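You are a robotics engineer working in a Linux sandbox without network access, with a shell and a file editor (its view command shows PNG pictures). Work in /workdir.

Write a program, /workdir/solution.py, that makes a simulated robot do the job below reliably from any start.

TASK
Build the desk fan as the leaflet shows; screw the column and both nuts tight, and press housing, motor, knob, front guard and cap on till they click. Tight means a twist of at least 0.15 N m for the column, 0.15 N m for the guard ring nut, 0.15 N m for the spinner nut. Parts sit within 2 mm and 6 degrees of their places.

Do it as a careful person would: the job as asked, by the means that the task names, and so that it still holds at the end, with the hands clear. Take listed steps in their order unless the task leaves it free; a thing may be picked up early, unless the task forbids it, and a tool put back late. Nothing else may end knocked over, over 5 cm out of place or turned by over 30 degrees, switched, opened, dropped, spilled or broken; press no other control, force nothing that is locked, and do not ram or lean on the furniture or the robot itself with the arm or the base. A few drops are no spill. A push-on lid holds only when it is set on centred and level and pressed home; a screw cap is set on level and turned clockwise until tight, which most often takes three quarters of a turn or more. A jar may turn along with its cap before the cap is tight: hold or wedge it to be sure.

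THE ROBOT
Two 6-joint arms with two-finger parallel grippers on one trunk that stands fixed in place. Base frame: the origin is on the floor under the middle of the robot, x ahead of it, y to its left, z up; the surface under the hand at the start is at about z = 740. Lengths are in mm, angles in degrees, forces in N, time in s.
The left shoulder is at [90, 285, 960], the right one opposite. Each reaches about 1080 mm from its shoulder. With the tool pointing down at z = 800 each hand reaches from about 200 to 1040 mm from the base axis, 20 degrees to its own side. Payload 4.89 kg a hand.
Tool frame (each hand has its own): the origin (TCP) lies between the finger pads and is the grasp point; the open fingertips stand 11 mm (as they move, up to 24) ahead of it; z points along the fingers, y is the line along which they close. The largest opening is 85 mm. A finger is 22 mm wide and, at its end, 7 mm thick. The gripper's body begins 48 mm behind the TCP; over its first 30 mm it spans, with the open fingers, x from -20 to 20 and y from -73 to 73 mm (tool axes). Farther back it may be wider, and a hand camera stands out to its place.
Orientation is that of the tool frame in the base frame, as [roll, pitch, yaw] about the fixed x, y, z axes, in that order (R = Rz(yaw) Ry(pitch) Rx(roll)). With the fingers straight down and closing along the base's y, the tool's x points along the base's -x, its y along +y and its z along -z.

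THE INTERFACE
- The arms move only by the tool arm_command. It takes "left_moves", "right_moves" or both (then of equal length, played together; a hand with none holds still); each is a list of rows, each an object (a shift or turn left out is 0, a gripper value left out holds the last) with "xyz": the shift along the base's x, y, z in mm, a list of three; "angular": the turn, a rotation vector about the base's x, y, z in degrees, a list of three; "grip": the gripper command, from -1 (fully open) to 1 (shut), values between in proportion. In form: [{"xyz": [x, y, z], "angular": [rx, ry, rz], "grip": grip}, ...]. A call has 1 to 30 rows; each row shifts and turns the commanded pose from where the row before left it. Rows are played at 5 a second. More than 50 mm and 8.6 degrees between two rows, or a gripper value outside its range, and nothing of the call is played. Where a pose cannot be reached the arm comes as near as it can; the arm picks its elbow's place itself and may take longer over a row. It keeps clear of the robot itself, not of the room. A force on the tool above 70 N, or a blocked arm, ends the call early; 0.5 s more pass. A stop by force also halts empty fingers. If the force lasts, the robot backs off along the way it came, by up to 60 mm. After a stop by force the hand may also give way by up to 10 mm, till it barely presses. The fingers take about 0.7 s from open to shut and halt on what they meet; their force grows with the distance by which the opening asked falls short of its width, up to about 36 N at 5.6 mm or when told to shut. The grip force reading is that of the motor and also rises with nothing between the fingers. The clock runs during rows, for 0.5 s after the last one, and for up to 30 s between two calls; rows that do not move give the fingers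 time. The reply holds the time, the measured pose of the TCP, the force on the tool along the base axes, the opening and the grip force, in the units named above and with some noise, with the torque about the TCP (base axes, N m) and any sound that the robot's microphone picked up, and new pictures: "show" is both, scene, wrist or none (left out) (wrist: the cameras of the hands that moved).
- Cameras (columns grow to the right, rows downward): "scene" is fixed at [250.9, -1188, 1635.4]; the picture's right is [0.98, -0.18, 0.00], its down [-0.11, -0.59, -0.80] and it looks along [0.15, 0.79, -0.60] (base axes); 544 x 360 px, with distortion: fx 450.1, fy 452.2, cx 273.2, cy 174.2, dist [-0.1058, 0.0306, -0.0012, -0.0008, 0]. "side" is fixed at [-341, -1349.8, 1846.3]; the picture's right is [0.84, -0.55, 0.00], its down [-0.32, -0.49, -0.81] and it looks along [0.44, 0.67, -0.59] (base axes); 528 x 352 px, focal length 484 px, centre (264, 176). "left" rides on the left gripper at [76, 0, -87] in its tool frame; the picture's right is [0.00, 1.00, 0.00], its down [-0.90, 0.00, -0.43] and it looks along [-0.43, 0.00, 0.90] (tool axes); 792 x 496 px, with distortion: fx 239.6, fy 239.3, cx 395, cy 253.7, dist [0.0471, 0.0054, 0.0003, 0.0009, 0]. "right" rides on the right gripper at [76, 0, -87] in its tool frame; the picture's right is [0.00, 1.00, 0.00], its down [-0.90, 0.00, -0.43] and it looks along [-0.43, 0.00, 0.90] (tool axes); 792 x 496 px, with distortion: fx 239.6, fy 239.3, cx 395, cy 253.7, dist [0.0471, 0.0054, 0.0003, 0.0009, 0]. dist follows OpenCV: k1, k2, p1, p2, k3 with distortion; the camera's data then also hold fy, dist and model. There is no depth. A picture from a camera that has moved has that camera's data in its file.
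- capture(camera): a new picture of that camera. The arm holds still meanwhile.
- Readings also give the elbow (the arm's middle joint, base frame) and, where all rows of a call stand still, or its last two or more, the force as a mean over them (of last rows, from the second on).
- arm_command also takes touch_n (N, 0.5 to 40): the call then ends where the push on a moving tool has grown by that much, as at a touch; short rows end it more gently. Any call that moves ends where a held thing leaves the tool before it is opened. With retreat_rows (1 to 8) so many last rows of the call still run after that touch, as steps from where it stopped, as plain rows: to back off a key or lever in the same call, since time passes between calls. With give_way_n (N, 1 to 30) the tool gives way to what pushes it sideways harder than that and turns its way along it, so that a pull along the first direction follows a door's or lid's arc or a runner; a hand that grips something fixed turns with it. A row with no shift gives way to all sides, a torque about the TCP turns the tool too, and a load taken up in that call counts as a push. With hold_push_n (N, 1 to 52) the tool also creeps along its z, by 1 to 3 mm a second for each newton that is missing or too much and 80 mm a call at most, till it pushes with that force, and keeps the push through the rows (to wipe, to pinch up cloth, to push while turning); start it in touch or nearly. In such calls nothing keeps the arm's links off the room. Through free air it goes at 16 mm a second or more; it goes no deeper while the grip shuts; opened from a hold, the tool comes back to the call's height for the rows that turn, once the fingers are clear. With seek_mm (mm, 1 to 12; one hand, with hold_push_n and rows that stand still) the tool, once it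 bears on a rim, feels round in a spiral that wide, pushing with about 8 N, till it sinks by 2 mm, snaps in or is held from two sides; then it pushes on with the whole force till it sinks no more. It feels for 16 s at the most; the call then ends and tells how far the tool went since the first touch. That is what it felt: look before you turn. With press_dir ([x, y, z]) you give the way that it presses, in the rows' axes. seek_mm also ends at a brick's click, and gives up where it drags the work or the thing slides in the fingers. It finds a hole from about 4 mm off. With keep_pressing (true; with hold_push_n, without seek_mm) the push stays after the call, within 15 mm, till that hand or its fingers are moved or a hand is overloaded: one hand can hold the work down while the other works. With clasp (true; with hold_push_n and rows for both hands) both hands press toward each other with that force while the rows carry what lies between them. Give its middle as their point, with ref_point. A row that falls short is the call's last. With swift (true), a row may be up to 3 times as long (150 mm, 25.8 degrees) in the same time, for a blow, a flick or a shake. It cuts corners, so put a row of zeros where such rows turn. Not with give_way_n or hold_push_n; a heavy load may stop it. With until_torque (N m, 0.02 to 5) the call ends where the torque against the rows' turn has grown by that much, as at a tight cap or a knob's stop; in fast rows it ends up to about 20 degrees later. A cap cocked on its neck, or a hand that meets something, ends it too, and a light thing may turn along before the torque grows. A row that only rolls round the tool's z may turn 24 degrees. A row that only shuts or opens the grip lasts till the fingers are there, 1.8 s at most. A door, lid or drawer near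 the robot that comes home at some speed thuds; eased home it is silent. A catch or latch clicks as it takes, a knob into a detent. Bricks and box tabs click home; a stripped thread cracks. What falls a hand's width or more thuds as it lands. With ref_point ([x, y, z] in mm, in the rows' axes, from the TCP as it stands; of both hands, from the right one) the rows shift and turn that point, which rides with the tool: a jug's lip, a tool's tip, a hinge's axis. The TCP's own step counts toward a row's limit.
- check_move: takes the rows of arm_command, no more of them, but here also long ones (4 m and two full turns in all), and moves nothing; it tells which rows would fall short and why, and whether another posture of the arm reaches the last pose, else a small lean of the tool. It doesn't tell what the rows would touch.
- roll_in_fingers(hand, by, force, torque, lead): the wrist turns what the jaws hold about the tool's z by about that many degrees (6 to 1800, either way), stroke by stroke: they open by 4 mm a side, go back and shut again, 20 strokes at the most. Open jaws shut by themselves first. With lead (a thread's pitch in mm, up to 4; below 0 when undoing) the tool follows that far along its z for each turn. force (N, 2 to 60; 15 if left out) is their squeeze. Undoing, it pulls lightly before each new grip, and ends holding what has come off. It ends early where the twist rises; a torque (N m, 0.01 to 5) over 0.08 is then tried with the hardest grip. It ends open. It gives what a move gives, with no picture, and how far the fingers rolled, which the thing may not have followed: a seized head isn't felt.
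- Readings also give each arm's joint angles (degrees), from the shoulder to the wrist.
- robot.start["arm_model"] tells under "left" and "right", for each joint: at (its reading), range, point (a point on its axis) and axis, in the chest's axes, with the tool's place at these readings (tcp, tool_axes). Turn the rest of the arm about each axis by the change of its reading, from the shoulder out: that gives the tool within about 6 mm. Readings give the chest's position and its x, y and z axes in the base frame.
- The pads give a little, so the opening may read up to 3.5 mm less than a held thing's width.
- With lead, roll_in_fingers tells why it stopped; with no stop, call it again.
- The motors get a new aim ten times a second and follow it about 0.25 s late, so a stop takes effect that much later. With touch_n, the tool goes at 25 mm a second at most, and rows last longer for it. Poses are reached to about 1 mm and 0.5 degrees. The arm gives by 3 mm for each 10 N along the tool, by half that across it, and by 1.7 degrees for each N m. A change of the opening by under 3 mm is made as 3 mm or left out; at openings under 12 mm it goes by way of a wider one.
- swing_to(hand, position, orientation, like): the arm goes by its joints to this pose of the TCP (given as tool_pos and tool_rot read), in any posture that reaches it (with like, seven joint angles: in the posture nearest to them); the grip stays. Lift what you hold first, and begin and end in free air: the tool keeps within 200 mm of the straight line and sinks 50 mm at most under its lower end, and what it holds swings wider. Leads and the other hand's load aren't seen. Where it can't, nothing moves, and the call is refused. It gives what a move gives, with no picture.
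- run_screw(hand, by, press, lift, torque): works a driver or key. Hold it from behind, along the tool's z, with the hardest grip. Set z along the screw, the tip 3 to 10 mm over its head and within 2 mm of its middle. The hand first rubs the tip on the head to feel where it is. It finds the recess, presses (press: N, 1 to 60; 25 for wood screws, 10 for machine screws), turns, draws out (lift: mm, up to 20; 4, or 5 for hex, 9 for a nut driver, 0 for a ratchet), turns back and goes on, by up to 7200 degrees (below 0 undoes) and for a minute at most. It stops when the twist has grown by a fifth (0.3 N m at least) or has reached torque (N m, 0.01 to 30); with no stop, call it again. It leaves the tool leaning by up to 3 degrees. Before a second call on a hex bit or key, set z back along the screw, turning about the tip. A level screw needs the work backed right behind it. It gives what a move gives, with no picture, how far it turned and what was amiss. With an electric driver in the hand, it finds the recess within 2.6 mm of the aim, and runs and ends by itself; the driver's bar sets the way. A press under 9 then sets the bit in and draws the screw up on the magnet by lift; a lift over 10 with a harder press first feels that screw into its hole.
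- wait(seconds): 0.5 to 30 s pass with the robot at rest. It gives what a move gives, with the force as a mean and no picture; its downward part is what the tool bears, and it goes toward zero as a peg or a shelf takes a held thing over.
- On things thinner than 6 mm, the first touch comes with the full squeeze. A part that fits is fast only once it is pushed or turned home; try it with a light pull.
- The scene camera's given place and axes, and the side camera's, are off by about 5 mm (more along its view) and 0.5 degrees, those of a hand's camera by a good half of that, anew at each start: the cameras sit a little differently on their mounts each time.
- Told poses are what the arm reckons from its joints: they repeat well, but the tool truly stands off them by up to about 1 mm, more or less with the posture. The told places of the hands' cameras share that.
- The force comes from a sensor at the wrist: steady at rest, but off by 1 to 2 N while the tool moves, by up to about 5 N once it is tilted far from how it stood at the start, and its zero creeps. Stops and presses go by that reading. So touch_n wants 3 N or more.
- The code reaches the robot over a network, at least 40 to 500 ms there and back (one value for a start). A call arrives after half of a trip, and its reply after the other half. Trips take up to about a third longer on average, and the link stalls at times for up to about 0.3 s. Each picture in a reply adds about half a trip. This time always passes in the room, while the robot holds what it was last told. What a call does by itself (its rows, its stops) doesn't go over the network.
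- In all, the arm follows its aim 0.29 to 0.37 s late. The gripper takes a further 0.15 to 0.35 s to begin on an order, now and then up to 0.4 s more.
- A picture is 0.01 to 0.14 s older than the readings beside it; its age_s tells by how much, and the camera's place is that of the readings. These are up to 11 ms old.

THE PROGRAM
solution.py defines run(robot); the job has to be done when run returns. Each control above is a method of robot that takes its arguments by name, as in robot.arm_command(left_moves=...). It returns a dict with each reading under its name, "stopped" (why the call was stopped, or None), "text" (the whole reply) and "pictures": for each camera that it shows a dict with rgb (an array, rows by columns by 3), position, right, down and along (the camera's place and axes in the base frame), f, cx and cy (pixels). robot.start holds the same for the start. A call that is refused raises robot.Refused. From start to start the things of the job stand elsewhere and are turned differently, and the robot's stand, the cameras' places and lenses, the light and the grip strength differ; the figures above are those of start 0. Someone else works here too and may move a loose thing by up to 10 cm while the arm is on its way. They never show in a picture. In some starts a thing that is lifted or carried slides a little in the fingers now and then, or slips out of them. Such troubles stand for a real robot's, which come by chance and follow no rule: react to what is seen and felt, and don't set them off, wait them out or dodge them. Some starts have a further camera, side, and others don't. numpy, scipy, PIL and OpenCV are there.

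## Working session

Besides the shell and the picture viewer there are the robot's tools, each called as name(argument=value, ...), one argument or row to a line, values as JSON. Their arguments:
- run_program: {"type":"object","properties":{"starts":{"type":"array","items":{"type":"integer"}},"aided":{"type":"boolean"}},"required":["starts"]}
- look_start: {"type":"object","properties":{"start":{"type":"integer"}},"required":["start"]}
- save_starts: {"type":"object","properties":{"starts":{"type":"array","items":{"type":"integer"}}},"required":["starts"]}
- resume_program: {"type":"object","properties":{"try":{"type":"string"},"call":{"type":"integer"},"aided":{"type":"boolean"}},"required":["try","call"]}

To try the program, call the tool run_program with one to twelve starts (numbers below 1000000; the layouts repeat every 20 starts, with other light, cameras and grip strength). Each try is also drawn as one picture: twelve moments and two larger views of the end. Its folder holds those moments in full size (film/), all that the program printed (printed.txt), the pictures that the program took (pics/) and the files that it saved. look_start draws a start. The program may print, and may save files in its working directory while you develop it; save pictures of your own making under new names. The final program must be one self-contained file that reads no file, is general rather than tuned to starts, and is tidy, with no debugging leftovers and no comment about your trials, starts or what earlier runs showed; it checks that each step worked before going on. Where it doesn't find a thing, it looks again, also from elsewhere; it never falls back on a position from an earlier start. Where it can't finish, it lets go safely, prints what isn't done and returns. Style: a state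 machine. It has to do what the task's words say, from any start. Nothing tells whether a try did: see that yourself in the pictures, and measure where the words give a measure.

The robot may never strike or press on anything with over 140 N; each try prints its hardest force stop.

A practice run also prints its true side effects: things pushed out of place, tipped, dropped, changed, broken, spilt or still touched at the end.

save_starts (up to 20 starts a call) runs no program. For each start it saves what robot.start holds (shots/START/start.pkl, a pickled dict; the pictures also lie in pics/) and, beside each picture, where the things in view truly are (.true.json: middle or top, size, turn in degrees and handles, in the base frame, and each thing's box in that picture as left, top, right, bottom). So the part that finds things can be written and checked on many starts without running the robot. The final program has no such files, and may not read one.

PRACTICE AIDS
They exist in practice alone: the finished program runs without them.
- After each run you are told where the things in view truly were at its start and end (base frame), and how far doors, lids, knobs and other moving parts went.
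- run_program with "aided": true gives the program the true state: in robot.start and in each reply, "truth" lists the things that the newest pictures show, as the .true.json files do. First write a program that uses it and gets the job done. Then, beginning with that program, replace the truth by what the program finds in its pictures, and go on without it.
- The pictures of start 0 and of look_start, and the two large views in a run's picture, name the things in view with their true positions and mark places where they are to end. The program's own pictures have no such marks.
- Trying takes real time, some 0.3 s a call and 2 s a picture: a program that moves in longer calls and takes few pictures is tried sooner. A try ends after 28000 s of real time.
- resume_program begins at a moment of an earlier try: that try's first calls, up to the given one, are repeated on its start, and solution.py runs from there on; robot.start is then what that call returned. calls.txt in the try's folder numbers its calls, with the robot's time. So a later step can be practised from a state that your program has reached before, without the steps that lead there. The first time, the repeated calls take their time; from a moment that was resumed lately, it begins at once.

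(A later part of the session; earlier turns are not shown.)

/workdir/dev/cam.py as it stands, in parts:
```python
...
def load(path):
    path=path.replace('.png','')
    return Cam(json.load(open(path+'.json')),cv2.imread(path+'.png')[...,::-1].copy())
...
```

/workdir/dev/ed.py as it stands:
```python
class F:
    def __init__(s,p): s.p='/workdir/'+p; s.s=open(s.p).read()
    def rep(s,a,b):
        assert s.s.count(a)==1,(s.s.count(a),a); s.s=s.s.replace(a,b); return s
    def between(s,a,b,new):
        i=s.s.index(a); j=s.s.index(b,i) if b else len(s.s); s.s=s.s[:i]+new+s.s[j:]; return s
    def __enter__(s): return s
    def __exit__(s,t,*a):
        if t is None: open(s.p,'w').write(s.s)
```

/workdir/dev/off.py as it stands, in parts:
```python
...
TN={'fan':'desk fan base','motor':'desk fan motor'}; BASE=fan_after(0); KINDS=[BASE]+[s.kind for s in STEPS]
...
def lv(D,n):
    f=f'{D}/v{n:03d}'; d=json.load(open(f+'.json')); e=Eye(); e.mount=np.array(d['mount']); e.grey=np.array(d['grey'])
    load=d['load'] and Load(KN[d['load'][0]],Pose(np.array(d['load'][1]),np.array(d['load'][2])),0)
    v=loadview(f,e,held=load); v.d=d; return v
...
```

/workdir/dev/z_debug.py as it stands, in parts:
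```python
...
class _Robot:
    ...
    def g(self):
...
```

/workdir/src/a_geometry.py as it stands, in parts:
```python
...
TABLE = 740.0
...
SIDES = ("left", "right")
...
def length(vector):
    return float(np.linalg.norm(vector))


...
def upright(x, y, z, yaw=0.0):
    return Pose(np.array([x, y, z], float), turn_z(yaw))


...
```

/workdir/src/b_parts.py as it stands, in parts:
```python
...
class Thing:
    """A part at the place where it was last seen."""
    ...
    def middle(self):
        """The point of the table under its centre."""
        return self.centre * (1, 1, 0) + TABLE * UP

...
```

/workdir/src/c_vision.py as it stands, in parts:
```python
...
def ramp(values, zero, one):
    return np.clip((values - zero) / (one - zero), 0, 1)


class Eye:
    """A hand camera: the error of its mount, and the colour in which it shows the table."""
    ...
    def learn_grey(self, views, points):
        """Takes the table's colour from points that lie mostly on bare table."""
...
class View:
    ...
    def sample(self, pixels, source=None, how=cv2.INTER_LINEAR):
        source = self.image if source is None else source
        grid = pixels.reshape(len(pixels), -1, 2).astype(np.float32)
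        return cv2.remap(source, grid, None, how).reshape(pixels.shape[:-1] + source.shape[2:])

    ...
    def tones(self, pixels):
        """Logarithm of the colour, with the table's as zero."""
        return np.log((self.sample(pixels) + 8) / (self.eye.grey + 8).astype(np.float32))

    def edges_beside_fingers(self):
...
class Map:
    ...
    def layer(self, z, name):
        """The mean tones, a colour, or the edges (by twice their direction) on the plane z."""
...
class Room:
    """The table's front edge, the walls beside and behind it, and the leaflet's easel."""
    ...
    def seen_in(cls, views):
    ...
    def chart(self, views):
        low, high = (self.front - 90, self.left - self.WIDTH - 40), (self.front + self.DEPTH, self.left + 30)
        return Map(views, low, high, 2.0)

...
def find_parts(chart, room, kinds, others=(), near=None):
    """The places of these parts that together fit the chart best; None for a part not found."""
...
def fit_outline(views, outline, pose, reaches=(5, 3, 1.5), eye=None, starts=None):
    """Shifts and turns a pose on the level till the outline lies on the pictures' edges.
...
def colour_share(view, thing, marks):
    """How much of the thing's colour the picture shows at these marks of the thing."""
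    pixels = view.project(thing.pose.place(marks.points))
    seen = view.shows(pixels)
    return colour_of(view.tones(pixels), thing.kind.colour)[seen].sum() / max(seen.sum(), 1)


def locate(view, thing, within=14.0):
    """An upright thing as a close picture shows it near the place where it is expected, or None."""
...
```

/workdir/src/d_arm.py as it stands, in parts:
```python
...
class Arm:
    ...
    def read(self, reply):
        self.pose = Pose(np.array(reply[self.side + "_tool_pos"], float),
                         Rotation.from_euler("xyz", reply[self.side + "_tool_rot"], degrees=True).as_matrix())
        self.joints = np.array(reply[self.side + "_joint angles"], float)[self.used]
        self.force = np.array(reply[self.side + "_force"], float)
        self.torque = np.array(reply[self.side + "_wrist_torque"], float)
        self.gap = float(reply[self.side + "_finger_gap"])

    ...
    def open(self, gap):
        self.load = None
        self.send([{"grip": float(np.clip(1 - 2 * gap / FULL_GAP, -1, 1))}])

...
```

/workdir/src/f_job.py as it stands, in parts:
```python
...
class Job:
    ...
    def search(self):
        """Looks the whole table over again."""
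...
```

```bash
cd /workdir && grep -n "^\[8\] choose" -m1 -A26 runs/043_start47/log.txt | cut -c1-260 | grep -v "1x {} "; grep -n "^\[8\] carry" -A8 runs/043_start43/log.txt | cut -c1-260 | head -14; grep -n "^\[9\] insert" -A22 runs/043_start43/log.txt | cut -c1-200 | head -24
```

```text
210:[8] choose c309 t617 real 541 now [([608.0, 20.0, 869.0], 0)]
211-[8] prepare c309 t617 real 541 
212-[8] inspect c309 t617 real 541 
214-    v077 locate motor ok at [622.0, -249.5] yaw 0.0 moved 1.0 sup 1.00 sight 1.00 col 0.98/0.01 err [1.0, -0.5, 0.0] tyaw -115.0 tilt 0 foot 740.0
215-[8] pick c312 t622 real 544 right motor tilt 0 aside None
216-      c314 r 13x {'touch_n': 5} p[622.0, -249.4, 791.5] r[-179.9, -0.2, -180.0] F[-0.8, -0.4, 1.9] T[0.06, -0.1, 0.02] g42.8
218-[8] carry c316 t630 real 547 
219-  SETBACK the motor slipped out of the fingers
220-[8] recover c317 t634 real 550 
222-[8] study c323 t643 real 557 
224-    case_083 motor 5 views spot [609.0, 20.0, 887.0] FOUND [607.0, 47.0, 894.0] t109 score 0.41 err [550.6, 554.5, 879.8] tyaw 134.0 tilt 90 foot -2.0
225-[8] study c334 t664 real 573 
227-    case_088 motor 5 views spot [610.0, 18.0, 755.0] NONE err [554.1, 524.9, 741.0] tyaw 134.0 tilt 90 foot -2.0
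228-[8] study c345 t687 real 586 
229-[8] search c345 t687 real 586 
232-    stock [('fan', 0, [609.0, 20.0], 0.0), ('motor', 0, [915.0, -102.0], 0.09), (' guard', 0, [811.0, 312.0], 0.23), ('ng nut', 0, [685.0, -264.0], 0.65), ('peller', 0, [791.0, -188.0], 0.43), ('er nut', 0, [643.0, -378.0], 0.57), (' guard', 0, [879.0, -35
233-    tile_100 motor 4 views spot [815.0, -112.0, 755.0] FOUND [937.0, -119.0, 753.0] t91 score 0.45 err [881.3, 387.9, 738.9] tyaw 134.0 tilt 90 foot -2.0
234-    tile_100 motor 4 views spot [815.0, -318.0, 755.0] FOUND [868.0, -377.0, 805.0] t94 score 0.47 err [811.5, 130.2, 790.8] tyaw 134.0 tilt 90 foot -2.0
235-    tile_100 motor 4 views spot [1015.0, -112.0, 755.0] FOUND [938.0, -119.0, 753.0] t92 score 0.45 err [882.0, 388.1, 738.8] tyaw 134.0 tilt 90 foot -2.0
236-[8] study c373 t735 real 645 
222:[8] carry c340 t679 real 457 
223-      c341 r 13x {} p[529.5, 10.1, 964.6] r[-179.8, -0.4, -153.8] F[-0.4, 0.5, 1.2] T[-0.06, -0.03, -0.01] g0.0 heard: thud stopped in row 11 (right hand): the held thing left the tool; the commanded pose is now the measured one
224-  SETBACK the motor slipped out of the fingers
225-[8] recover c341 t682 real 458 
226-      c343 r 1x {} p[529.5, 10.2, 964.7] r[-179.8, -0.4, -153.8] F[-0.7, 0.7, 0.6] T[-0.12, -0.1, -0.01] g36.0
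227-[8] study c344 t687 real 460 
228-      c345 r 1x {} p[529.2, 10.3, 1004.5] r[-179.8, -0.4, -153.8] F[0.0, 1.1, 0.1] T[-0.17, 0.02, -0.01] g85.0
229-    case_086 motor 5 views spot [552.0, 38.0, 887.0] FOUND [435.0, 82.0, 754.0] t89 score 1.00 err [0.8, 1.3, -0.1] tyaw 29.0 tilt 90 foot 737.0
230-      c356 r 1x {} p[568.4, 39.4, 981.8] r[-179.9, -0.1, 2.8] F[-1.0, 0.8, -0.3] T[-0.14, -0.15, 0.0] g85.0
--
279:[8] carry c443 t923 real 620 
280-[8] insert c445 t927 real 623 
281-      c450 l 13x {'touch_n': 4} p[550.8, 37.7, 949.3] r[-179.8, -0.2, -90.1] F[-0.1, -0.2, -1.0] T[0.05, -0.02, 0.0] g27.6 stopped in row 5 (left hand): the force on the tool changed by as much as was asked; the commanded pose now lies on the row's line, a
282-    v118 slide -0.0 gap 27.6 err [0.6, 0.7, 0.6] tyaw -12.0 tilt 0 foot 897.0
302:[9] insert c470 t966 real 645 
303-      c475 l 11x {'touch_n': 4} p[490.7, 73.8, 948.9] r[-179.7, -0.4, -119.5] F[0.4, -0.1, -0.2] T[0.03, 0.1, 0.01] g7.3 stopped in row 9 (left hand): the force on the tool changed by as much as w
304-    v123 slide -2.0 gap 7.3 err [-0.3, 0.2, -1.6] tyaw -121.0 tilt 2 foot 895.0
305-      c478 l 5x {'touch_n': 4} p[490.8, 74.0, 948.1] r[-179.7, -0.4, -119.6] F[-0.5, 0.2, -0.1] T[0.03, 0.03, -0.01] g7.3 stopped in row 3 (left hand): the force on the tool changed by as much as 
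306-    v124 slide -2.0 gap 7.3 err [-0.1, 0.4, -3.3] tyaw -121.0 tilt 3 foot 894.0
307-      c481 l 5x {'touch_n': 4} p[490.4, 74.0, 947.5] r[-179.7, -0.4, -119.6] F[-0.8, 0.2, 0.2] T[0.03, 0.03, -0.01] g7.3 stopped in row 3 (left hand): the force on the tool changed by as much as w
308-    v125 slide -2.0 gap 7.3 err [-0.6, 0.4, -3.0] tyaw -121.0 tilt 3 foot 894.0
309-      c484 l 5x {'touch_n': 4} p[490.4, 74.0, 947.2] r[-179.7, -0.4, -119.6] F[-0.3, 0.0, 0.2] T[0.04, 0.08, -0.01] g7.3 stopped in row 3 (left hand): the force on the tool changed by as much as w
310-    v126 slide -2.0 gap 7.3 err [-0.5, 0.3, -4.3] tyaw -121.0 tilt 4 foot 893.0
311-      c487 l 5x {'touch_n': 4} p[490.2, 73.8, 946.8] r[-179.7, -0.4, -119.6] F[-0.4, 0.0, -0.2] T[0.07, 0.08, -0.01] g7.3 stopped in row 3 (left hand): the force on the tool changed by as much as 
312-    v127 slide -2.0 gap 7.3 err [-0.8, 0.2, -3.7] tyaw -121.0 tilt 4 foot 893.0
313-  SETBACK the rear guard does not go into its seat
314-[9] recover c488 t998 real 670 
315-      c492 l 8x {'touch_n': 4} p[521.4, 255.9, 791.0] r[-180.0, -0.1, -70.1] F[0.2, -0.2, -0.3] T[0.0, 0.08, 0.0] g7.3 stopped in row 8 (left hand): the force on the tool changed by as much as was
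316-      c493 l 1x {} p[521.4, 255.9, 791.0] r[-180.0, -0.1, -70.1] F[0.4, 0.0, -0.4] T[0.0, 0.06, 0.01] g19.2
317-[9] study c494 t1009 real 676 
318-      c495 l 1x {} p[521.3, 256.0, 841.1] r[-180.0, -0.2, -70.1] F[0.2, -0.2, -1.0] T[0.03, 0.04, -0.01] g84.7
319-    case_132 rear guard 5 views spot [588.0, 280.0, 760.0] FOUND [589.0, 280.0, 760.0] t0 score 0.95 err [0.5, 0.4, 0.0] tyaw -72.0 tilt 0 foot 740.0
320-[9] choose c505 t1028 real 689 
321-[9] prepare c505 t1028 real 689 
322-[9] inspect c505 t1028 real 689 
323-      c506 l 1x {} p[616.7, 294.0, 886.5] r[-179.7, 0.0, 25.2] F[-0.5, 0.1, 0.0] T[-0.03, -0.06, -0.01] g21.3
324-    v133 locate fan ok at [551.4, 37.2] yaw -14.9 moved 0.8 sup 0.96 sight 1.00 col 0.85/0.00 err [0.4, 0.2, 75.0] tyaw -14.0 tilt 0 foot 740.0
--
```

```bash
cd /workdir && sed -n 218,223p runs/043_start47/log.txt | cut -c1-260; grep -n "c317 " runs/043_start47/log.txt | cut -c1-250;  python3 - <<'E'
import pickle,glob,re
s=pickle.load(open('/workdir/runs/043_start47/state_309.pkl','rb')); print(s['room'][:2], s['fan'][1])
# all natural slips
for f in sorted(glob.glob('/workdir/runs/0[34]*/log.txt')):
    L=open(f).read().split('\n')
    if any('INJ' in l for l in L): continue
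    for i,l in enumerate(L):
        if 'SETBACK' in l and 'slipped' in l:
            p=next((x for x in L[i-1:i-4:-1] if ' p[' in x),''); m=re.search(r'(\d+)x .*? p(\[.*?\]).*?(row \d+)?( \(|$)',p)
            st=next(x for x in L[i::-1] if x.startswith('['))
            nx=next((x for x in L[i:] if 'case_' in x),''); e=re.search(r'spot (\[.*?\]) (FOUND \[.*?\] t\d+|NONE)',nx)
            print(f.split('/')[3],st[:22],l.split('the ')[1].split(' slipped')[0],m and (m[1],m[2],re.findall(r'row \d+',p)[:1]),e and e[2])
E
```

```text
[8] carry c316 t630 real 547 
  SETBACK the motor slipped out of the fingers
[8] recover c317 t634 real 550 
      c322 r 1x {} p[609.3, 19.0, 962.7] r[-179.7, 0.0, -158.9] F[-1.7, -0.7, 1.0] T[0.09, -0.25, -0.02] g35.9 heard: thud, thud
[8] study c323 t643 real 557 
      c324 r 1x {} p[609.3, 19.0, 1003.4] r[-179.7, 0.0, -158.9] F[-1.0, -0.3, 0.3] T[0.02, -0.11, 0.0] g85.1
220:[8] recover c317 t634 real 550 
(np.float64(525.0), np.float64(602.5)) [609.17342855  19.68559021 740.        ]
030_start10 [1] move_aside c93 t24 ballast weight ('11', '[619.1, 337.9, 811.6]', ['row 6']) FOUND [663.0, 419.0, 751.0] t0
030_start11 [1] move_aside c94 t22 ballast weight ('11', '[824.4, 72.0, 802.6]', ['row 5']) FOUND [909.0, 32.0, 751.0] t0
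030_start11 [4] carry c206 t454 re base cover ('8', '[806.5, 63.9, 832.7]', ['row 5']) FOUND [845.0, 126.0, 755.0] t0
030_start4 [14] move_aside c581 t hub cap ('11', '[733.4, -256.7, 779.6]', ['row 10']) FOUND [758.0, -160.0, 746.0] t0
036_start27 [13] carry c579 t1242  front guard ('18', '[816.3, -285.3, 820.8]', ['row 5']) FOUND [858.0, -332.0, 767.0] t0
037_start28 [6] carry c151 t564 re column ('17', '[683.2, -28.2, 870.1]', ['row 16']) FOUND [687.0, 98.0, 754.0] t91
040_start30 [2] carry c144 t367 re speed switch ('7', '[651.7, 14.0, 834.4]', ['row 5']) FOUND [641.0, 41.0, 760.0] t0
040_start31 [0] carry c69 t155 rea ballast weight ('30', '[735.9, -17.2, 843.0]', ['row 27']) FOUND [723.0, -23.0, 763.0] t3
040_start31 [11] carry c462 t916 r propeller ('13', '[821.8, -126.2, 976.6]', ['row 8']) FOUND [906.0, -232.0, 752.0] t0
043_start43 [8] carry c340 t679 re motor ('13', '[529.5, 10.1, 964.6]', ['row 11']) FOUND [435.0, 82.0, 754.0] t89
043_start43 [8] move_aside c371 t7 motor ('20', '[456.1, 93.2, 799.4]', ['row 5']) FOUND [465.0, 94.0, 755.0] t86
043_start47 [8] carry c316 t630 re motor ('1', '[622.0, -249.4, 791.6]', []) FOUND [607.0, 47.0, 894.0] t109
```

```bash
cd /workdir/dev && cat > t.py <<'E'
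from off import *
import sys
D='/workdir/runs/043_start45'
V=[lv(D,n) for n in range(1,13)]; eyes={h:Eye() for h in SIDES}
for v in V: v.eye=eyes[v.d['side']]
room=Room.seen_in(V); print(room.front,room.left,room.easel.at,[t.middle.round() for t in room.strangers])
pts=np.array([(room.front+x,y,TABLE) for x in range(30,400,12) for y in range(-450,450,12)],float)
for e in eyes.values(): e.learn_grey([v for v in V if v.eye is e],pts); print(e.grey)
tr=V[-1].d['truth']
ch=room.chart(V)
for k,t in zip(KINDS,find_parts(ch,room,KINDS)):
    c=tr[TN.get(k.name,k.name)]
    print(k.name, t and (round(t.score,2), round(min(length((t.middle-x['centre'])[:2]) for x in c))))
fan=Thing(BASE,upright(582,39,TABLE,31))
for n in range(13,19):
    v=lv(D,n); v.eye=eyes['right']; f=locate(v,fan,20); g=f or fan; ft=fit_outline([v],BASE.outline,g.pose)
    print(n,f is not None,round(ft.support,2),round(ft.in_sight,2),round(colour_share(v,g,BASE.filled),2),round(colour_share(v,g,BASE.empty),2))
im=ch.layer(TABLE+12,'tones'); a=np.clip(np.exp(im)*110,0,255).astype(np.uint8); b=(ch.layer(TABLE+12,'beige')*255).astype(np.uint8)
cv2.imwrite('/tmp/m.png',cv2.resize(np.vstack([np.rot90(a[...,::-1]),np.rot90(np.dstack([b]*3))]),None,fx=1.5,fy=1.5))
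E
python3 t.py
```

```text
520.0 597.5 [962.30360559  -7.5        740.        ] [array([ 795., -577.,  740.]), array([ 780., -546.,  740.])]
[121.32025 135.27461 138.00871]
[212.38058 222.59264 219.55748]
fan (0.21, 3)
ballast weight (0.8, 4)
ballast weight (0.76, 3)
speed switch (0.2, 5)
battery pack (0.56, 4)
base cover (0.31, 5)
speed knob (0.54, 4)
column (0.41, 3)
motor housing (0.12, 354)
motor (0.06, 158)
rear guard (0.75, 4)
guard ring nut (0.21, 3)
propeller (0.3, 6)
spinner nut (0.29, 314)
front guard None
hub cap (0.58, 5)
13 False 0.31 0.95 0.21 0.0
14 False 0.66 1.0 0.05 0.0
15 True 0.92 0.93 0.48 0.0
16 False 0.34 1.0 0.26 0.0
17 False 0.19 0.94 0.26 0.0
18 False 0.21 1.0 0.26 0.01
```

View /tmp/m.png

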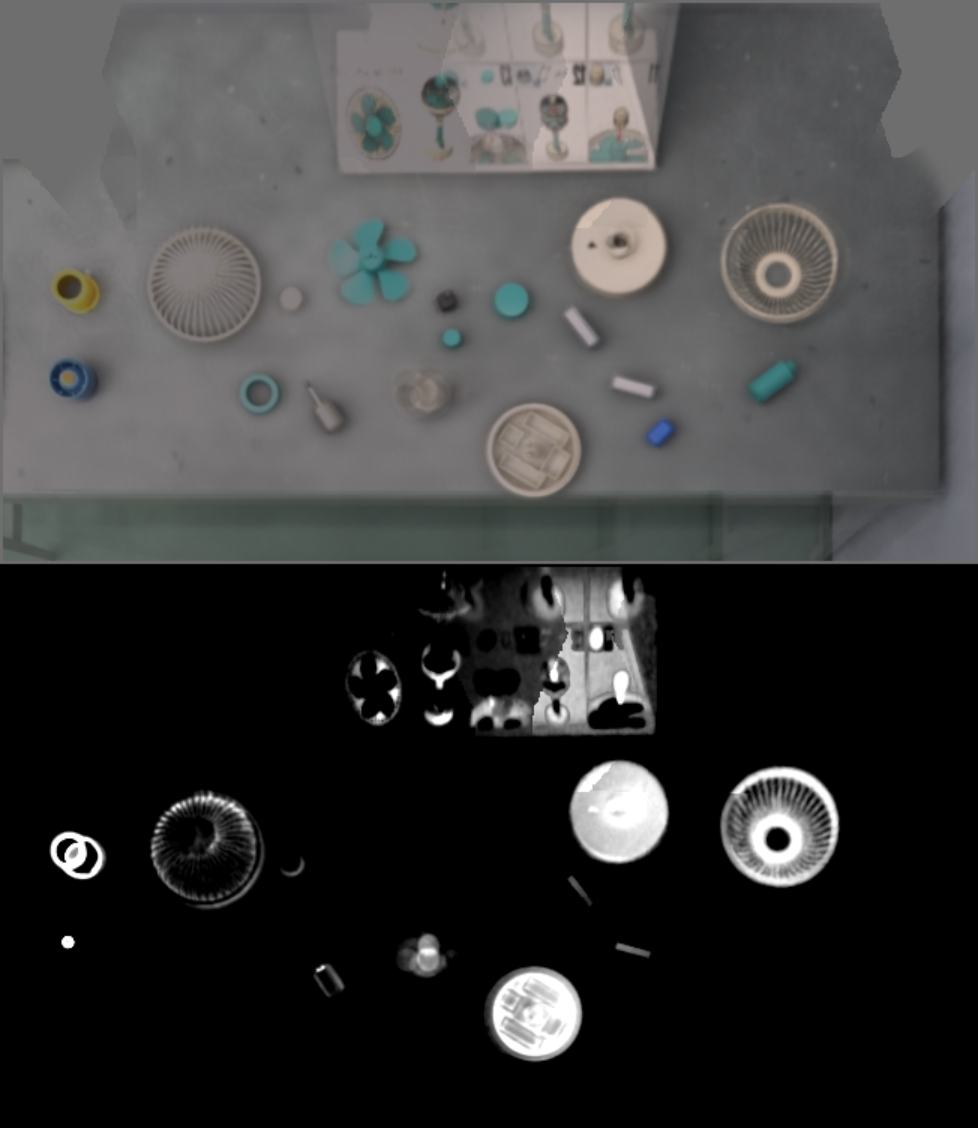

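```bash
cd /workdir/dev && python3 - <<'E'
from ed import F
with F('src/c_vision.py') as f:
    f.rep('''        """Logarithm of the colour, with the table's as zero."""
        return np.log((self.sample(pixels) + 8) / (self.eye.grey + 8).astype(np.float32))
''','''        """Logarithm of the colour, with the table's as zero. What is burnt out counts as far brighter."""
        colour, grey = self.sample(pixels), np.float32(self.eye.grey + 8)
        burnt = ramp(colour[..., :2].min(-1), 247, 254) * ramp(colour[..., 2], 215, 245)
        return np.log((colour + 8) / grey) + burnt[..., None] * np.maximum(0.62 - np.log(263 / grey), 0)
''')
E
python3 t.py
```

```text
520.0 597.5 [962.30360559  -7.5        740.        ] [array([ 795., -577.,  740.]), array([ 780., -546.,  740.])]
[121.32025 135.27461 138.00871]
[212.38058 222.59264 219.55748]
fan (0.31, 5)
ballast weight (0.81, 4)
ballast weight (0.77, 3)
speed switch (0.2, 5)
battery pack (0.56, 4)
base cover (0.38, 5)
speed knob (0.54, 4)
column (0.41, 3)
motor housing (0.78, 3)
motor (0.15, 305)
rear guard (0.75, 4)
guard ring nut (0.21, 3)
propeller (0.3, 6)
spinner nut (0.73, 6)
front guard (0.27, 5)
hub cap (0.58, 5)
13 True 0.67 0.92 0.97 0.0
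14 True 0.66 1.0 0.99 0.0
15 True 0.92 0.93 0.9 0.0
16 True 0.73 1.0 0.95 0.0
17 True 0.63 0.89 0.98 0.0
18 False 0.21 1.0 0.65 0.01
```

View /tmp/m.png

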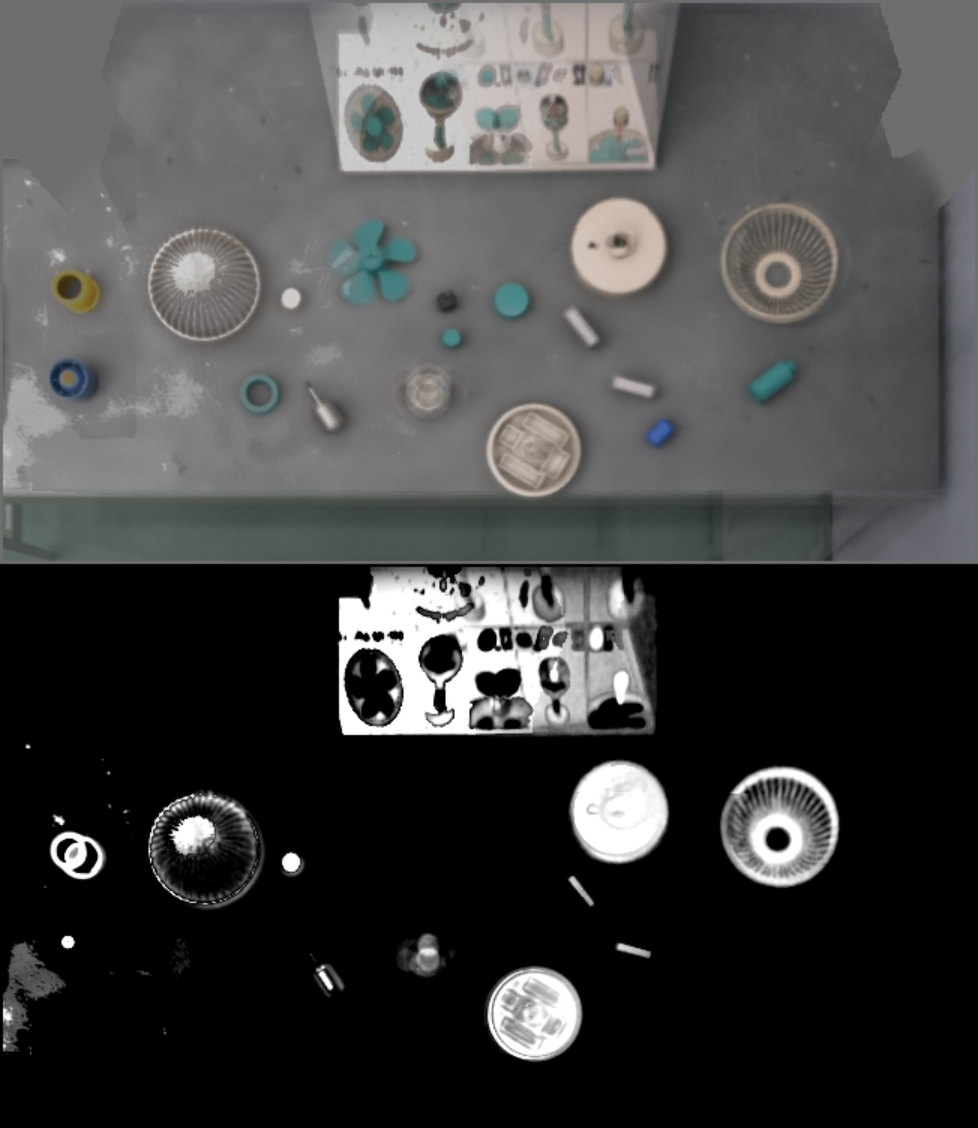

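```bash
cd /workdir && wc -l src/*.py && awk 'length>120' src/*.py | wc -l && cat dev/build.sh && dev/build.sh && python3 -c "import ast;ast.parse(open('solution.py').read())" && wc -l solution.py && ls runs | tail -5
```

```text
   108 src/a_geometry.py
   344 src/b_parts.py
   460 src/c_vision.py
   248 src/c_whereabouts.py
   210 src/d_arm.py
   369 src/e_plan.py
   589 src/f_job.py
  2328 total
0
#!/bin/bash
# build.sh [final | state.pkl]
cd /workdir; cat src/[a-y]_*.py > solution.py
if [ "$1" != final ]; then
  python3 - "$1" <<'P' >> solution.py
import re,sys
s=open('/workdir/src/f_job.py').read(); s=s[s.index('# -- states'):]
print('_STATES=',re.findall(r'def (\w+)\(self\):',s)); print('_RESUME=',repr(sys.argv[1] and '/workdir/'+sys.argv[1]))
P
  cat dev/z_debug.py >> solution.py
fi
python3 -m py_compile solution.py
2424 solution.py
043_start47
043_start48
043_start49
043_start54
043_start55
```

```bash
cd /workdir && cat src/f_job.py | head -520
```

```text
# ---------------------------------------------------------------- the job

class Job:
    """The state machine. Each state is a method that returns the next one."""

    SETBACKS_A_STEP = 9
    SURVEY = [(440, 340), (580, 340), (720, 340), (720, 110), (580, 110), (440, 110)]
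    SURVEY_HEIGHT = 1040.0
    TWIST = 3.0                     # how far the cover may be turned against the base

    def __init__(self, robot):
        self.robot = robot
        self.arms = [Arm(robot, side) for side in SIDES]
        self.bench = Bench(self.arms)
        self.calibrated = False
        self.fan_seen_by = None     # the arm that has measured the fan's place
        self.fan_is_lost = self.stock_is_stale = False
        self.chosen = None          # the part that is to be taken next
        self.gripped = None         # the view of the part when the fingers had closed on it
        self.begin_step(0)

    def begin_step(self, done):
        self.done = done            # steps of the leaflet
        self.setbacks = self.moves_aside = 0
        self.bench.shunned = []
        self.fixed = False          # whether the part has clicked or is tight
        self.phantoms = []          # things taken for the part that were not there to grasp
        self.look_for([])

    def look_for(self, leads, other=None):
        """Begins a hunt at these places for the step's part, or for one of another kind."""
        self.leads, self.other, self.searched, self.likeliest, self.plan = leads, other, False, None, None
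        return self.study

    @property
    def step(self):
        return STEPS[self.done]

    @property
    def seat(self):
        return self.bench.fan.pose @ self.step.seat(self.step.home)

    @property
    def sought(self):
        return self.other or self.step.kind

    def run(self):
        state = self.set_up
        while state:
            try:
                state = state()
            except (Setback, self.robot.Refused) as setback:
                print(f"{state.__name__}: {setback}")
                self.setbacks += 1
                self.stock_is_stale |= self.setbacks % 2 == 0
                state = self.recover if self.setbacks <= self.SETBACKS_A_STEP else self.finish

    # -- helpers

    def arms_for(self, place):
        return sorted(self.arms, key=lambda arm: abs(arm.points[0][1] - place[1]))

    def travel(self, arm, goals, into=()):
        """Goes to the first goal that has a free way; feelingly where that leads down in between things."""
        route = next(filter(None, (self.bench.route(arm, goal, into) for goal in islice(goals, 0, 24, 2))), None)
        if route:
            goal, feelingly = route[-1], bool(into) and length(route[-3].at - route[-1].at) > 8
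            arm.follow(route[:-2] if feelingly else route)
            if feelingly and arm.feel(route[-2:], 5, 5):
                raise Setback("something is in the way")
        if not route or length(goal.at - arm.pose.at) > 25:
            self.back_out(arm)
            raise Setback(f"the {arm.side} hand has no free way")
        arm.trail[-2:] = route[1:]
        if length(goal.at - arm.pose.at) > 3 or length(rotation_vector(goal.axes @ arm.pose.axes.T)) > 2:
            arm.settle(goal, 1.0)

    def back_out(self, arm):
        """Takes the hand a good way back as it has come, so far as that is still free."""
        way, trail, bench = [arm.pose], arm.trail[::-1], self.bench
        for pose in trail:
            between = [pose.shifted(share * (way[-1].at - pose.at)) for share in (0, 0.25, 0.5, 0.75)]
            postures = arm.postures([*way, pose], spare=-1)
            if (length(way[-1].at - arm.pose.at) > 250 or length(way[-1].at - pose.at) > 250 or not postures
                    or bench.hand_clearance(between, arm.gap, arm.load) < -4
                    or not bench.links_are_clear(arm, postures, -4)):
                break
            way.append(pose)
        arm.trail = trail[len(way) - 1:][::-1] + [way[-1]] * 2
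        arm.follow(way, 30)

    def park(self, arm):
        if length(arm.park.at - arm.pose.at) > 10:
            self.travel(arm, [arm.park])
        arm.trail = []

    def make_room_for(self, arm):
        for other in self.arms:
            if other is not arm:
                self.park(other)

    def make_ready_to_look(self, arm):
        self.make_room_for(arm)
        arm.open(FULL_GAP)
        if arm.trail and not self.bench.route(arm, arm.park):
            self.back_out(arm)

    def survey(self):
        """Pictures of the whole table from above, by both hands."""
        views = []
        for arm in self.arms:
            self.make_ready_to_look(arm)
            for x, y in self.SURVEY:
                place = fingers_down((x, arm.outward * y, self.SURVEY_HEIGHT), 0)
                if self.bench.hand_clearance([place], FULL_GAP) > 10 and self.bench.route(arm, place):
                    self.travel(arm, [place])
                    views.append(arm.look())
        return views

    def take_stock(self, views):
        """Finds the fan and the loose parts."""
        bench, kinds = self.bench, [step.kind for step in STEPS[self.done:]]
        chart = bench.room.chart(views)
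        if self.calibrated:
            fan, = find_parts(chart, bench.room, [bench.fan.kind], near=bench.fan.middle)
            if fan and self.fan_is_lost:
                bench.fan = fan
            loose = find_parts(chart, bench.room, kinds, [bench.fan])
        else:
            bench.fan, *loose = find_parts(chart, bench.room, [fan_after(0)] + kinds)
        bench.loose, self.fan_seen_by = list(filter(None, loose)), None
        self.fan_is_lost = self.stock_is_stale = False
        if bench.fan is None:
            raise Setback("the fan's base is not to be seen")

    def sweep(self, views, kind):
        """Searches the views of the whole table for a part in any pose; gives the finds, the best first."""
        bench, found = self.bench, []
        for x, y in product(np.arange(90, 600, 200), np.arange(100, Room.WIDTH, 205)):
            spot = np.array([bench.room.front + x, bench.room.left - y, TABLE + 15])
            nearest = sorted(views, key=lambda view: length(view.camera().at - spot))[:4]
            found.append(self.find_part(nearest, kind, spot))
        return sorted(filter(None, found), key=lambda thing: -thing.score)

    def find_faint_parts(self, views):
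        """Searches the views more closely for the parts that the stock shows only faintly."""
        for faint in [thing for thing in self.bench.loose if thing.score < 0.15]:
            self.bench.loose.remove(faint)
            found = next((thing for thing in self.sweep(views, faint.kind) if thing.score > 0.55), faint)
            self.bench.loose.append(replace(found, studied=False))

    def look_down(self, arm, thing, yaw, distance=145.0):
        heights = thing.kind.outline.points[:, 2]
        spot = thing.middle + max(heights.mean(), np.percentile(heights, 80)) * UP
        self.travel(arm, self.bench.outlooks(arm, spot, yaw, distance))
        return arm.look()

    def look_round(self, spot):
        """Views of a spot from all round."""
        views, distance, (first, second) = [], 195 + 0.6 * self.sought.reach, self.arms_for(spot)
        at_work = first.pose.at[2] > 1150 > second.pose.at[2] and abs(spot[1]) < 150
        for arm in (second, first) if at_work else (first, second):
            self.make_ready_to_look(arm)
            bearing = np.degrees(np.arctan2(*(spot - arm.points[0])[1::-1]))
            for yaw in np.linspace(-140, 140, 5)[::1 if wrap(yaw_of(arm.pose) - bearing) < 0 else -1]:
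                for pose in islice(self.bench.outlooks(arm, spot, bearing + yaw, distance, 27, 40), 0, 12, 3):
                    if self.bench.route(arm, pose):
                        self.travel(arm, [pose])
                        views.append(arm.look())
                        break
            if len(views) > 2:
                break
        return views

    def find_part(self, views, kind, spot):
        """A part of this kind as the views show it near the spot, or None."""
        bench, step = self.bench, self.step
        finder = Finder(views, kind, spot, bench.room, bench.things(bench.suspects) + self.phantoms)
        found = [finder.find()]
        if kind is step.kind and length((self.seat.at - spot)[:2]) < Finder.RANGE:
            seats = [self.seat.raised(rise) for rise in np.linspace(0, step.entry - step.home, 8)]
            found += [thing for thing in finder.try_seats(seats) if self.rise_in_seat(thing) is not None]
        return max(filter(None, found), key=lambda thing: thing.score, default=None)

    def examine(self, arm, thing, yaw):
        """The upright thing as the hand's camera sees it from straight above, and that view."""
        misses = 0
        for _ in range(4):
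            view = self.look_down(arm, thing, yaw + 100 * misses)
            found = locate(view, thing)
            if found and length(found.middle - thing.middle) < 6:
                return found, view
            thing, misses = found or thing, misses + (found is None)
            if misses == 2:
                break
        raise Setback(f"the {thing.kind.name} is not where it was")

    def examine_fan(self, arm, yaw):
        """Measures the fan's place; looks from higher up where it has been moved."""
        bench = self.bench
        try:
            return self.examine(arm, bench.fan, yaw)[0]
        except Setback:
            self.fan_is_lost = True
            found = locate(self.look_down(arm, bench.fan, yaw, 250), bench.fan, 115)
            if found is None:
                raise
        bench.fan = found
        found, self.fan_is_lost = self.examine(arm, found, yaw)[0], False
        return found

    def twist_in_seat(self, thing):
        return wrap(thing.yaw - Thing(thing.kind, self.seat).yaw, thing.kind.period) if thing.kind.period else 0.0

    def rise_in_seat(self, thing):
        """How far above its home the step's part sits in its seat; None if it is elsewhere or askew."""
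        step, offset = self.step, thing.centre - self.seat.place(thing.kind.centre)
        slack = 2 if self.fixed and step.fixing != "lay" else 1
        inside = thing.kind is step.kind and length(offset[:2]) < 3 * slack and offset[2] < step.entry - step.home
        return offset[2] if inside and thing.tilt < 9 * slack and abs(self.twist_in_seat(thing)) < 12 else None

    def first_plan(self, thing, arms):
        return next(self.bench.plans(thing, self.step, arms), None)

    def height_of_load(self):
        return (self.plan.arm.pose @ self.plan.load.held).at[2] - TABLE

    def is_fast(self, arm):
        """Whether the held part stays in the fan under a light pull."""
        arm.unload()
        pull = -arm.send([{"xyz": [0, 0, 2.2]}, {}, {}, {}])[arm.side + "_force"][2]
        arm.send([{"xyz": [0, 0, -2.2 + max(pull, 0) / 3.2]}])
        return pull > 3

    def set_down(self, arm, aside):
        """Puts the held part on the table, to be studied there."""
        put = aside.pose @ arm.load.held.inverse()
        self.travel(arm, [put.raised(12)])
        arm.feel([put.raised(-6)], 2.5, 4)
        if arm.pose.at[2] > put.at[2] + 11:
            self.bench.room.strangers.append(Thing(STRANGER, upright(*aside.middle)))
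            raise Setback("the place on the table is not free")
        arm.unload()
        arm.open(arm.load.width + 14)
        arm.follow([backed_off(arm.pose, 50)], 20)
        return self.look_for([aside.centre], aside.kind)

    # -- states

    def set_up(self):
        """Learns the room, each camera's mount, and where the parts are."""
        self.bench = Bench(self.arms)
        for arm in self.arms:
            arm.follow([arm.pose.raised(max(self.SURVEY_HEIGHT + 20 - arm.pose.at[2], 0))])
        views = self.survey()
        room = self.bench.room = Room.seen_in(views)
        table = np.array(list(product(np.arange(30, 400, 12) + room.front, range(-450, 450, 12), [TABLE])))
        for arm in self.arms:
            arm.eye.learn_grey([view for view in views if view.eye is arm.eye], table)
        self.take_stock(views)
        for arm in self.arms[::-1]:
            self.calibrate(arm)
        self.take_stock(views)
        self.find_faint_parts(views)
        self.calibrated = True
        return self.choose

    def calibrate(self, arm):
        """Corrects the camera's mount from views of the base at several turns of the wrist."""
        self.make_room_for(arm)
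        fan = self.bench.fan
        bearing = np.degrees(np.arctan2(*(fan.middle - arm.points[0])[1::-1]))
        views = [self.look_down(arm, fan, bearing + yaw, distance)
                 for yaw, distance in zip(range(-150, 151, 60), (150, 230) * 3)]
        trials = []
        for depth in (0, -6, 6, -12, 12):
            arm.eye.mount = np.array([0.0, 0, depth, 0, 0, 0])
            trials.append((arm.eye.mount, [(view, found) for view in views if (found := locate(view, fan, 20))]))
        arm.eye.mount, finds = max(trials, key=lambda trial: sum(found.score for _, found in trial[1]))
        views, starts = [view for view, _ in finds], [found.pose for _, found in finds]
        if (len(finds) < 4
                or fit_outline(views, fan.kind.outline, starts[0], (6, 4, 2, 1.5), arm.eye, starts).support < 0.5):
            arm.eye.mount = np.zeros(6)
            raise Setback("the fan's base is not where it was")

    def search(self):
        """Looks the whole table over again."""
        bench, kind, views = self.bench, self.sought, self.survey()
        self.take_stock(views)
        supposed = [thing for thing in bench.loose if thing.kind is kind]
        if len(supposed) == [step.kind for step in STEPS[self.done:]].count(kind):
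            bench.loose.remove(supposed[0])
        self.find_faint_parts(views)
        found = list(filter(None, [self.likeliest, *self.sweep(views, kind)[:4]]))
        self.searched, self.likeliest = True, None
        for spot in [thing.centre for thing in found] + [self.seat.at + 15 * UP]:
            if all(length(spot - lead) > 40 for lead in self.leads):
                self.leads.append(spot)
        return self.study

    def study(self):
        """Looks from all round at a place where the part may be, to learn how it lies."""
        kind = self.sought
        if self.leads and not (self.fan_is_lost or self.stock_is_stale):
            spot = self.leads.pop(0)
            thing = self.find_part(self.look_round(spot), kind, spot)
            if thing and length(thing.centre - spot) > 60:
                thing = self.find_part(self.look_round(thing.centre), kind, thing.centre)
            self.likeliest = max(filter(None, (thing, self.likeliest)), key=lambda thing: thing.score, default=None)
            if thing is None or thing.score < Finder.SURE:
                return self.study
        elif not self.searched:
            return self.search
        if self.likeliest is None:
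            raise Setback(f"the {kind.name} is not to be found")
        self.bench.loose.insert(0, self.likeliest)
        self.bench.suspects = []
        return self.choose

    def choose(self):
        """Picks the next part of the leaflet, or first one that is in its way."""
        if self.done == len(STEPS):
            return self.finish
        bench = self.bench
        thing = next((thing for thing in bench.loose if thing.kind is self.step.kind), None)
        if thing is None:
            return self.look_for([])
        thing = self.chosen = thing.stands and bench.in_the_way(thing, self.step) or thing
        if thing.stands or thing.studied:
            return self.prepare
        bench.loose.remove(thing)
        return self.look_for([thing.centre], thing.kind)

    def prepare(self):
        """Works out which arm takes the chosen part, and how."""
        bench, step, thing = self.bench, self.step, self.chosen
        rise, twist, arms = self.rise_in_seat(thing), self.twist_in_seat(thing), self.arms_for(thing.middle)
        is_home = rise is not None and rise < 2 and (step.kind is not COVER or abs(twist) < self.TWIST)
        if is_home and (self.fixed or step.fixing == "lay"):
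            bench.loose.remove(thing)
            return self.advance
        if self.moves_aside > 7:
            self.moves_aside = 4
            raise Setback(f"the {thing.kind.name} does not come to stand within reach")
        self.plan = None
        if rise is not None:
            thing.pose = self.seat.raised(rise).spun(twist)
            self.plan = next(bench.plans_in_seat(thing, self.seat, arms), None)
        self.plan = self.plan or self.first_plan(thing, arms)
        return self.drag if self.plan is None else self.inspect if thing.stands else self.pick

    def drag(self):
        """Draws a part that cannot be taken as it lies away from what is in the way."""
        thing = self.chosen
        arm, tool, shift = next(self.bench.drags(thing, self.arms_for(thing.middle)), (None,) * 3)
        if arm is None or thing.hull()[:, 2].min() > TABLE + 40:
            raise Setback(f"the {thing.kind.name} cannot be taken as it lies")
        self.moves_aside += 1
        self.make_room_for(arm)
        arm.open(0)
        self.travel(arm, [tool.raised(12)], [self.bench.fan] if thing.overlaps(self.bench.fan) else [])
        arm.feel([tool.raised(TABLE + 2 + tip_ahead(0) - tool.at[2])], 3, 3.5)
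        arm.follow([arm.pose.shifted(shift)], 3, hold_push_n=4)
        arm.follow([tool.shifted(shift).raised(20)], 10)
        self.bench.loose.remove(thing)
        return self.look_for([thing.centre + shift / 2], thing.kind)

    def inspect(self):
        """Measures the fan and the part with the hand that is to join them."""
        arm, thing = self.plan.arm, self.plan.thing
        self.make_room_for(arm)
        arm.open(self.plan.gap)
        if self.fan_seen_by is not arm and not self.plan.aside:
            self.bench.fan, self.fan_seen_by = self.examine_fan(arm, yaw_of(self.plan.put)), arm
        thing.pose = self.examine(arm, thing, yaw_of(self.plan.pick))[0].pose
        plan = self.first_plan(thing, [arm])
        if plan is None:
            self.moves_aside += 1
            return self.choose
        self.plan = plan
        return self.pick

    def pick(self):
        plan, arm = self.plan, self.plan.arm
        self.make_room_for(arm)
        if abs(arm.gap - plan.gap) > 2:
            arm.open(plan.gap)
        approach = plan.pick.axes[:, 2]
        depth = ((plan.pick.at - plan.thing.hull()) @ approach).max() + tip_ahead(plan.load.width)
        hover = backed_off(plan.pick, min(depth + 14, 70))
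        self.travel(arm, [hover], [self.bench.fan] if plan.thing.overlaps(self.bench.fan) else [])
        arm.settle(hover, 0.6)
        if arm.feel([plan.pick], 5, 5):
            arm.follow([backed_off(arm.pose, 2)])
            if length(arm.pose.at - plan.pick.at) > 4.5:
                raise Setback(f"the fingers met something on the way to the {plan.thing.kind.name}")
        arm.shut_on(plan.load)
        slack = arm.pose.local(plan.thing.pose.at) - plan.load.held.at
        plan.load.held = plan.load.held.shifted(slack * (1, 0, 1))
        self.bench.loose.remove(plan.thing)
        self.fixed = False
        if plan.aside:
            return self.move_aside
        self.gripped = arm.look()
        return self.insert if plan.in_seat else self.carry

    def move_aside(self):
        """Stands the part where it can be taken from straight above, or turns it nearer to that."""
        self.moves_aside += 1
        return self.set_down(self.plan.arm, self.plan.aside)

    def carry(self):
        """Brings the part over its seat, and checks the hold and the fan's place there."""
        plan, arm, step, fan_checked = self.plan, self.plan.arm, self.step, False
        for _ in range(4):
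            plan.put = self.bench.seat_for(arm, plan.load, step, plan.put)
            if plan.put is None:
                raise Setback(f"the seat of the {step.kind.name} is out of reach")
            self.travel(arm, [plan.put.raised(step.entry - step.home + 5)], [self.bench.fan])
            view, fan = arm.look(), self.bench.fan
            twist = twist_between(self.gripped, view) if step.kind is COVER else 0
            if abs(twist) > 0.8 * self.TWIST:
                plan.load.held = plan.load.held @ upright(0, 0, 0, twist)
                continue
            fit = fit_outline([view], fan.kind.outline, fan.pose)
            if fan_checked or fit.in_sight < 0.1 or (fit.support > 0.5 and length(fit.pose.at - fan.pose.at) < 2.5):
                break
            found, fan_checked = self.examine_fan(arm, yaw_of(plan.put)), True
            if length(found.middle - fan.middle) > 1.2:
                self.bench.fan = found
        else:
            raise Setback(f"the {step.kind.name} keeps turning in the fingers")
        return self.insert

    def insert(self):
        """Lowers the part into its seat, feeling for the way in where it catches."""
        plan, arm, step = self.plan, self.plan.arm, self.step
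        arm.clicked, yielding = False, step.kind is REAR_GUARD
        start = plan.put.raised(self.height_of_load() - step.home)
        if plan.in_seat:
            arm.follow([start])
        arm.settle(start)
        for seek in (0, 4, 0, 5, None):
            if not arm.feel([arm.pose.raised(step.start - self.height_of_load() - (2 if yielding else 7))], 3, 4):
                if not yielding:
                    raise Setback(f"the {step.kind.name} meets nothing in its seat")
            early = self.height_of_load() - step.start
            view = arm.look() if early > 3 else None
            if view and step.kind is COVER and abs(twist_between(self.gripped, view)) > self.TWIST:
                raise Setback("the cover has turned in the fingers")
            if view is None or slide_between(self.gripped, view) > max(early - 4, 2.5):
                plan.load.held = plan.load.held.raised(max(early, 0))
                if step.fixing == "screw" and early > 2:
                    self.wind_back()
                return {"lay": self.release, "click": self.press, "screw": self.screw}[step.fixing]
            if seek is not None and yielding:
                ring = [arm.pose.shifted((2 + seek / 4) * turn_z(angle)[0]) for angle in range(0, 361, 30)]
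                arm.follow(ring + [arm.pose])
            elif seek is not None:
                arm.send([{}] * 4, hold_push_n=8, **({"seek_mm": seek} if seek else {}))
                arm.unload()
        raise Setback(f"the {step.kind.name} does not go into its seat")

    def press(self):
        arm = self.plan.arm
        for force in (18, 28, 38):
            if not arm.clicked:
                arm.send([{}] * 6, hold_push_n=force)
        if not arm.clicked and not self.is_fast(arm):
            raise Setback(f"the {self.step.kind.name} does not click")
        return self.release

    def wind_back(self):
        """Lets go of the nut, turns the wrist back as far as is free, and grips again."""
        arm, load, grip = self.plan.arm, self.plan.load, self.step.kind.grip
        nut = arm.pose @ load.held
        arm.unload()
        arm.open(load.width + 10)
        arm.send([{"angular": [0, 0, 20]}] * (self.bench.free_turn(arm, 1) // 20) + [{}])
        arm.settle(fingers_down(nut.at + (grip.tips[2] + tip_ahead(grip.width)) * UP, yaw_of(arm.pose)), 0.6)
        arm.shut_on(load)
        load.held = upright(0, 0, arm.pose.at[2] - nut.at[2]) @ Pose(np.zeros(3), load.held.axes)

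    def turn_on(self, pace, push, torque):
        """One clockwise stroke; gives whether the twist grew to torque."""
        arm = self.plan.arm
        rows = [{"angular": [0, 0, -pace]}] * min(self.bench.free_turn(arm, -1) // pace, 30)
        return bool(rows and arm.send(rows, hold_push_n=push, until_torque=torque)["stopped"])

    def screw(self):
        """Runs the thread down till it bears."""
        for _ in range(16):
            if self.bench.free_turn(self.plan.arm, -1) < 120:
                self.wind_back()
            if self.turn_on(10, 8, 0.13) and self.height_of_load() < self.step.home + 2:
                return self.tighten
        raise Setback(f"the {self.step.kind.name} does not run down its thread")

    def tighten(self):
        for torque in (0.24, 0.24, 0.2, 0.2):
            self.wind_back()
            if self.turn_on(4, 14, torque):
                return self.release
        raise Setback(f"the {self.step.kind.name} does not get tight")

    def release(self):
        arm = self.plan.arm
        self.fixed = True
        arm.unload()
        arm.open(arm.load.width + (6 if self.step.kind is WEIGHT else 10))
        arm.follow([arm.pose.raised(30)], 12)
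        return self.verify

    def verify(self):
        """Looks whether the fan shows the part in its seat."""
        arm, bench, seated = self.plan.arm, self.bench, Thing(self.step.kind, self.seat)
        bench.loose.append(seated)
        try:
            fan, view = self.examine(arm, Thing(fan_after(self.done + 1), bench.fan.pose), yaw_of(arm.pose))
        finally:
```

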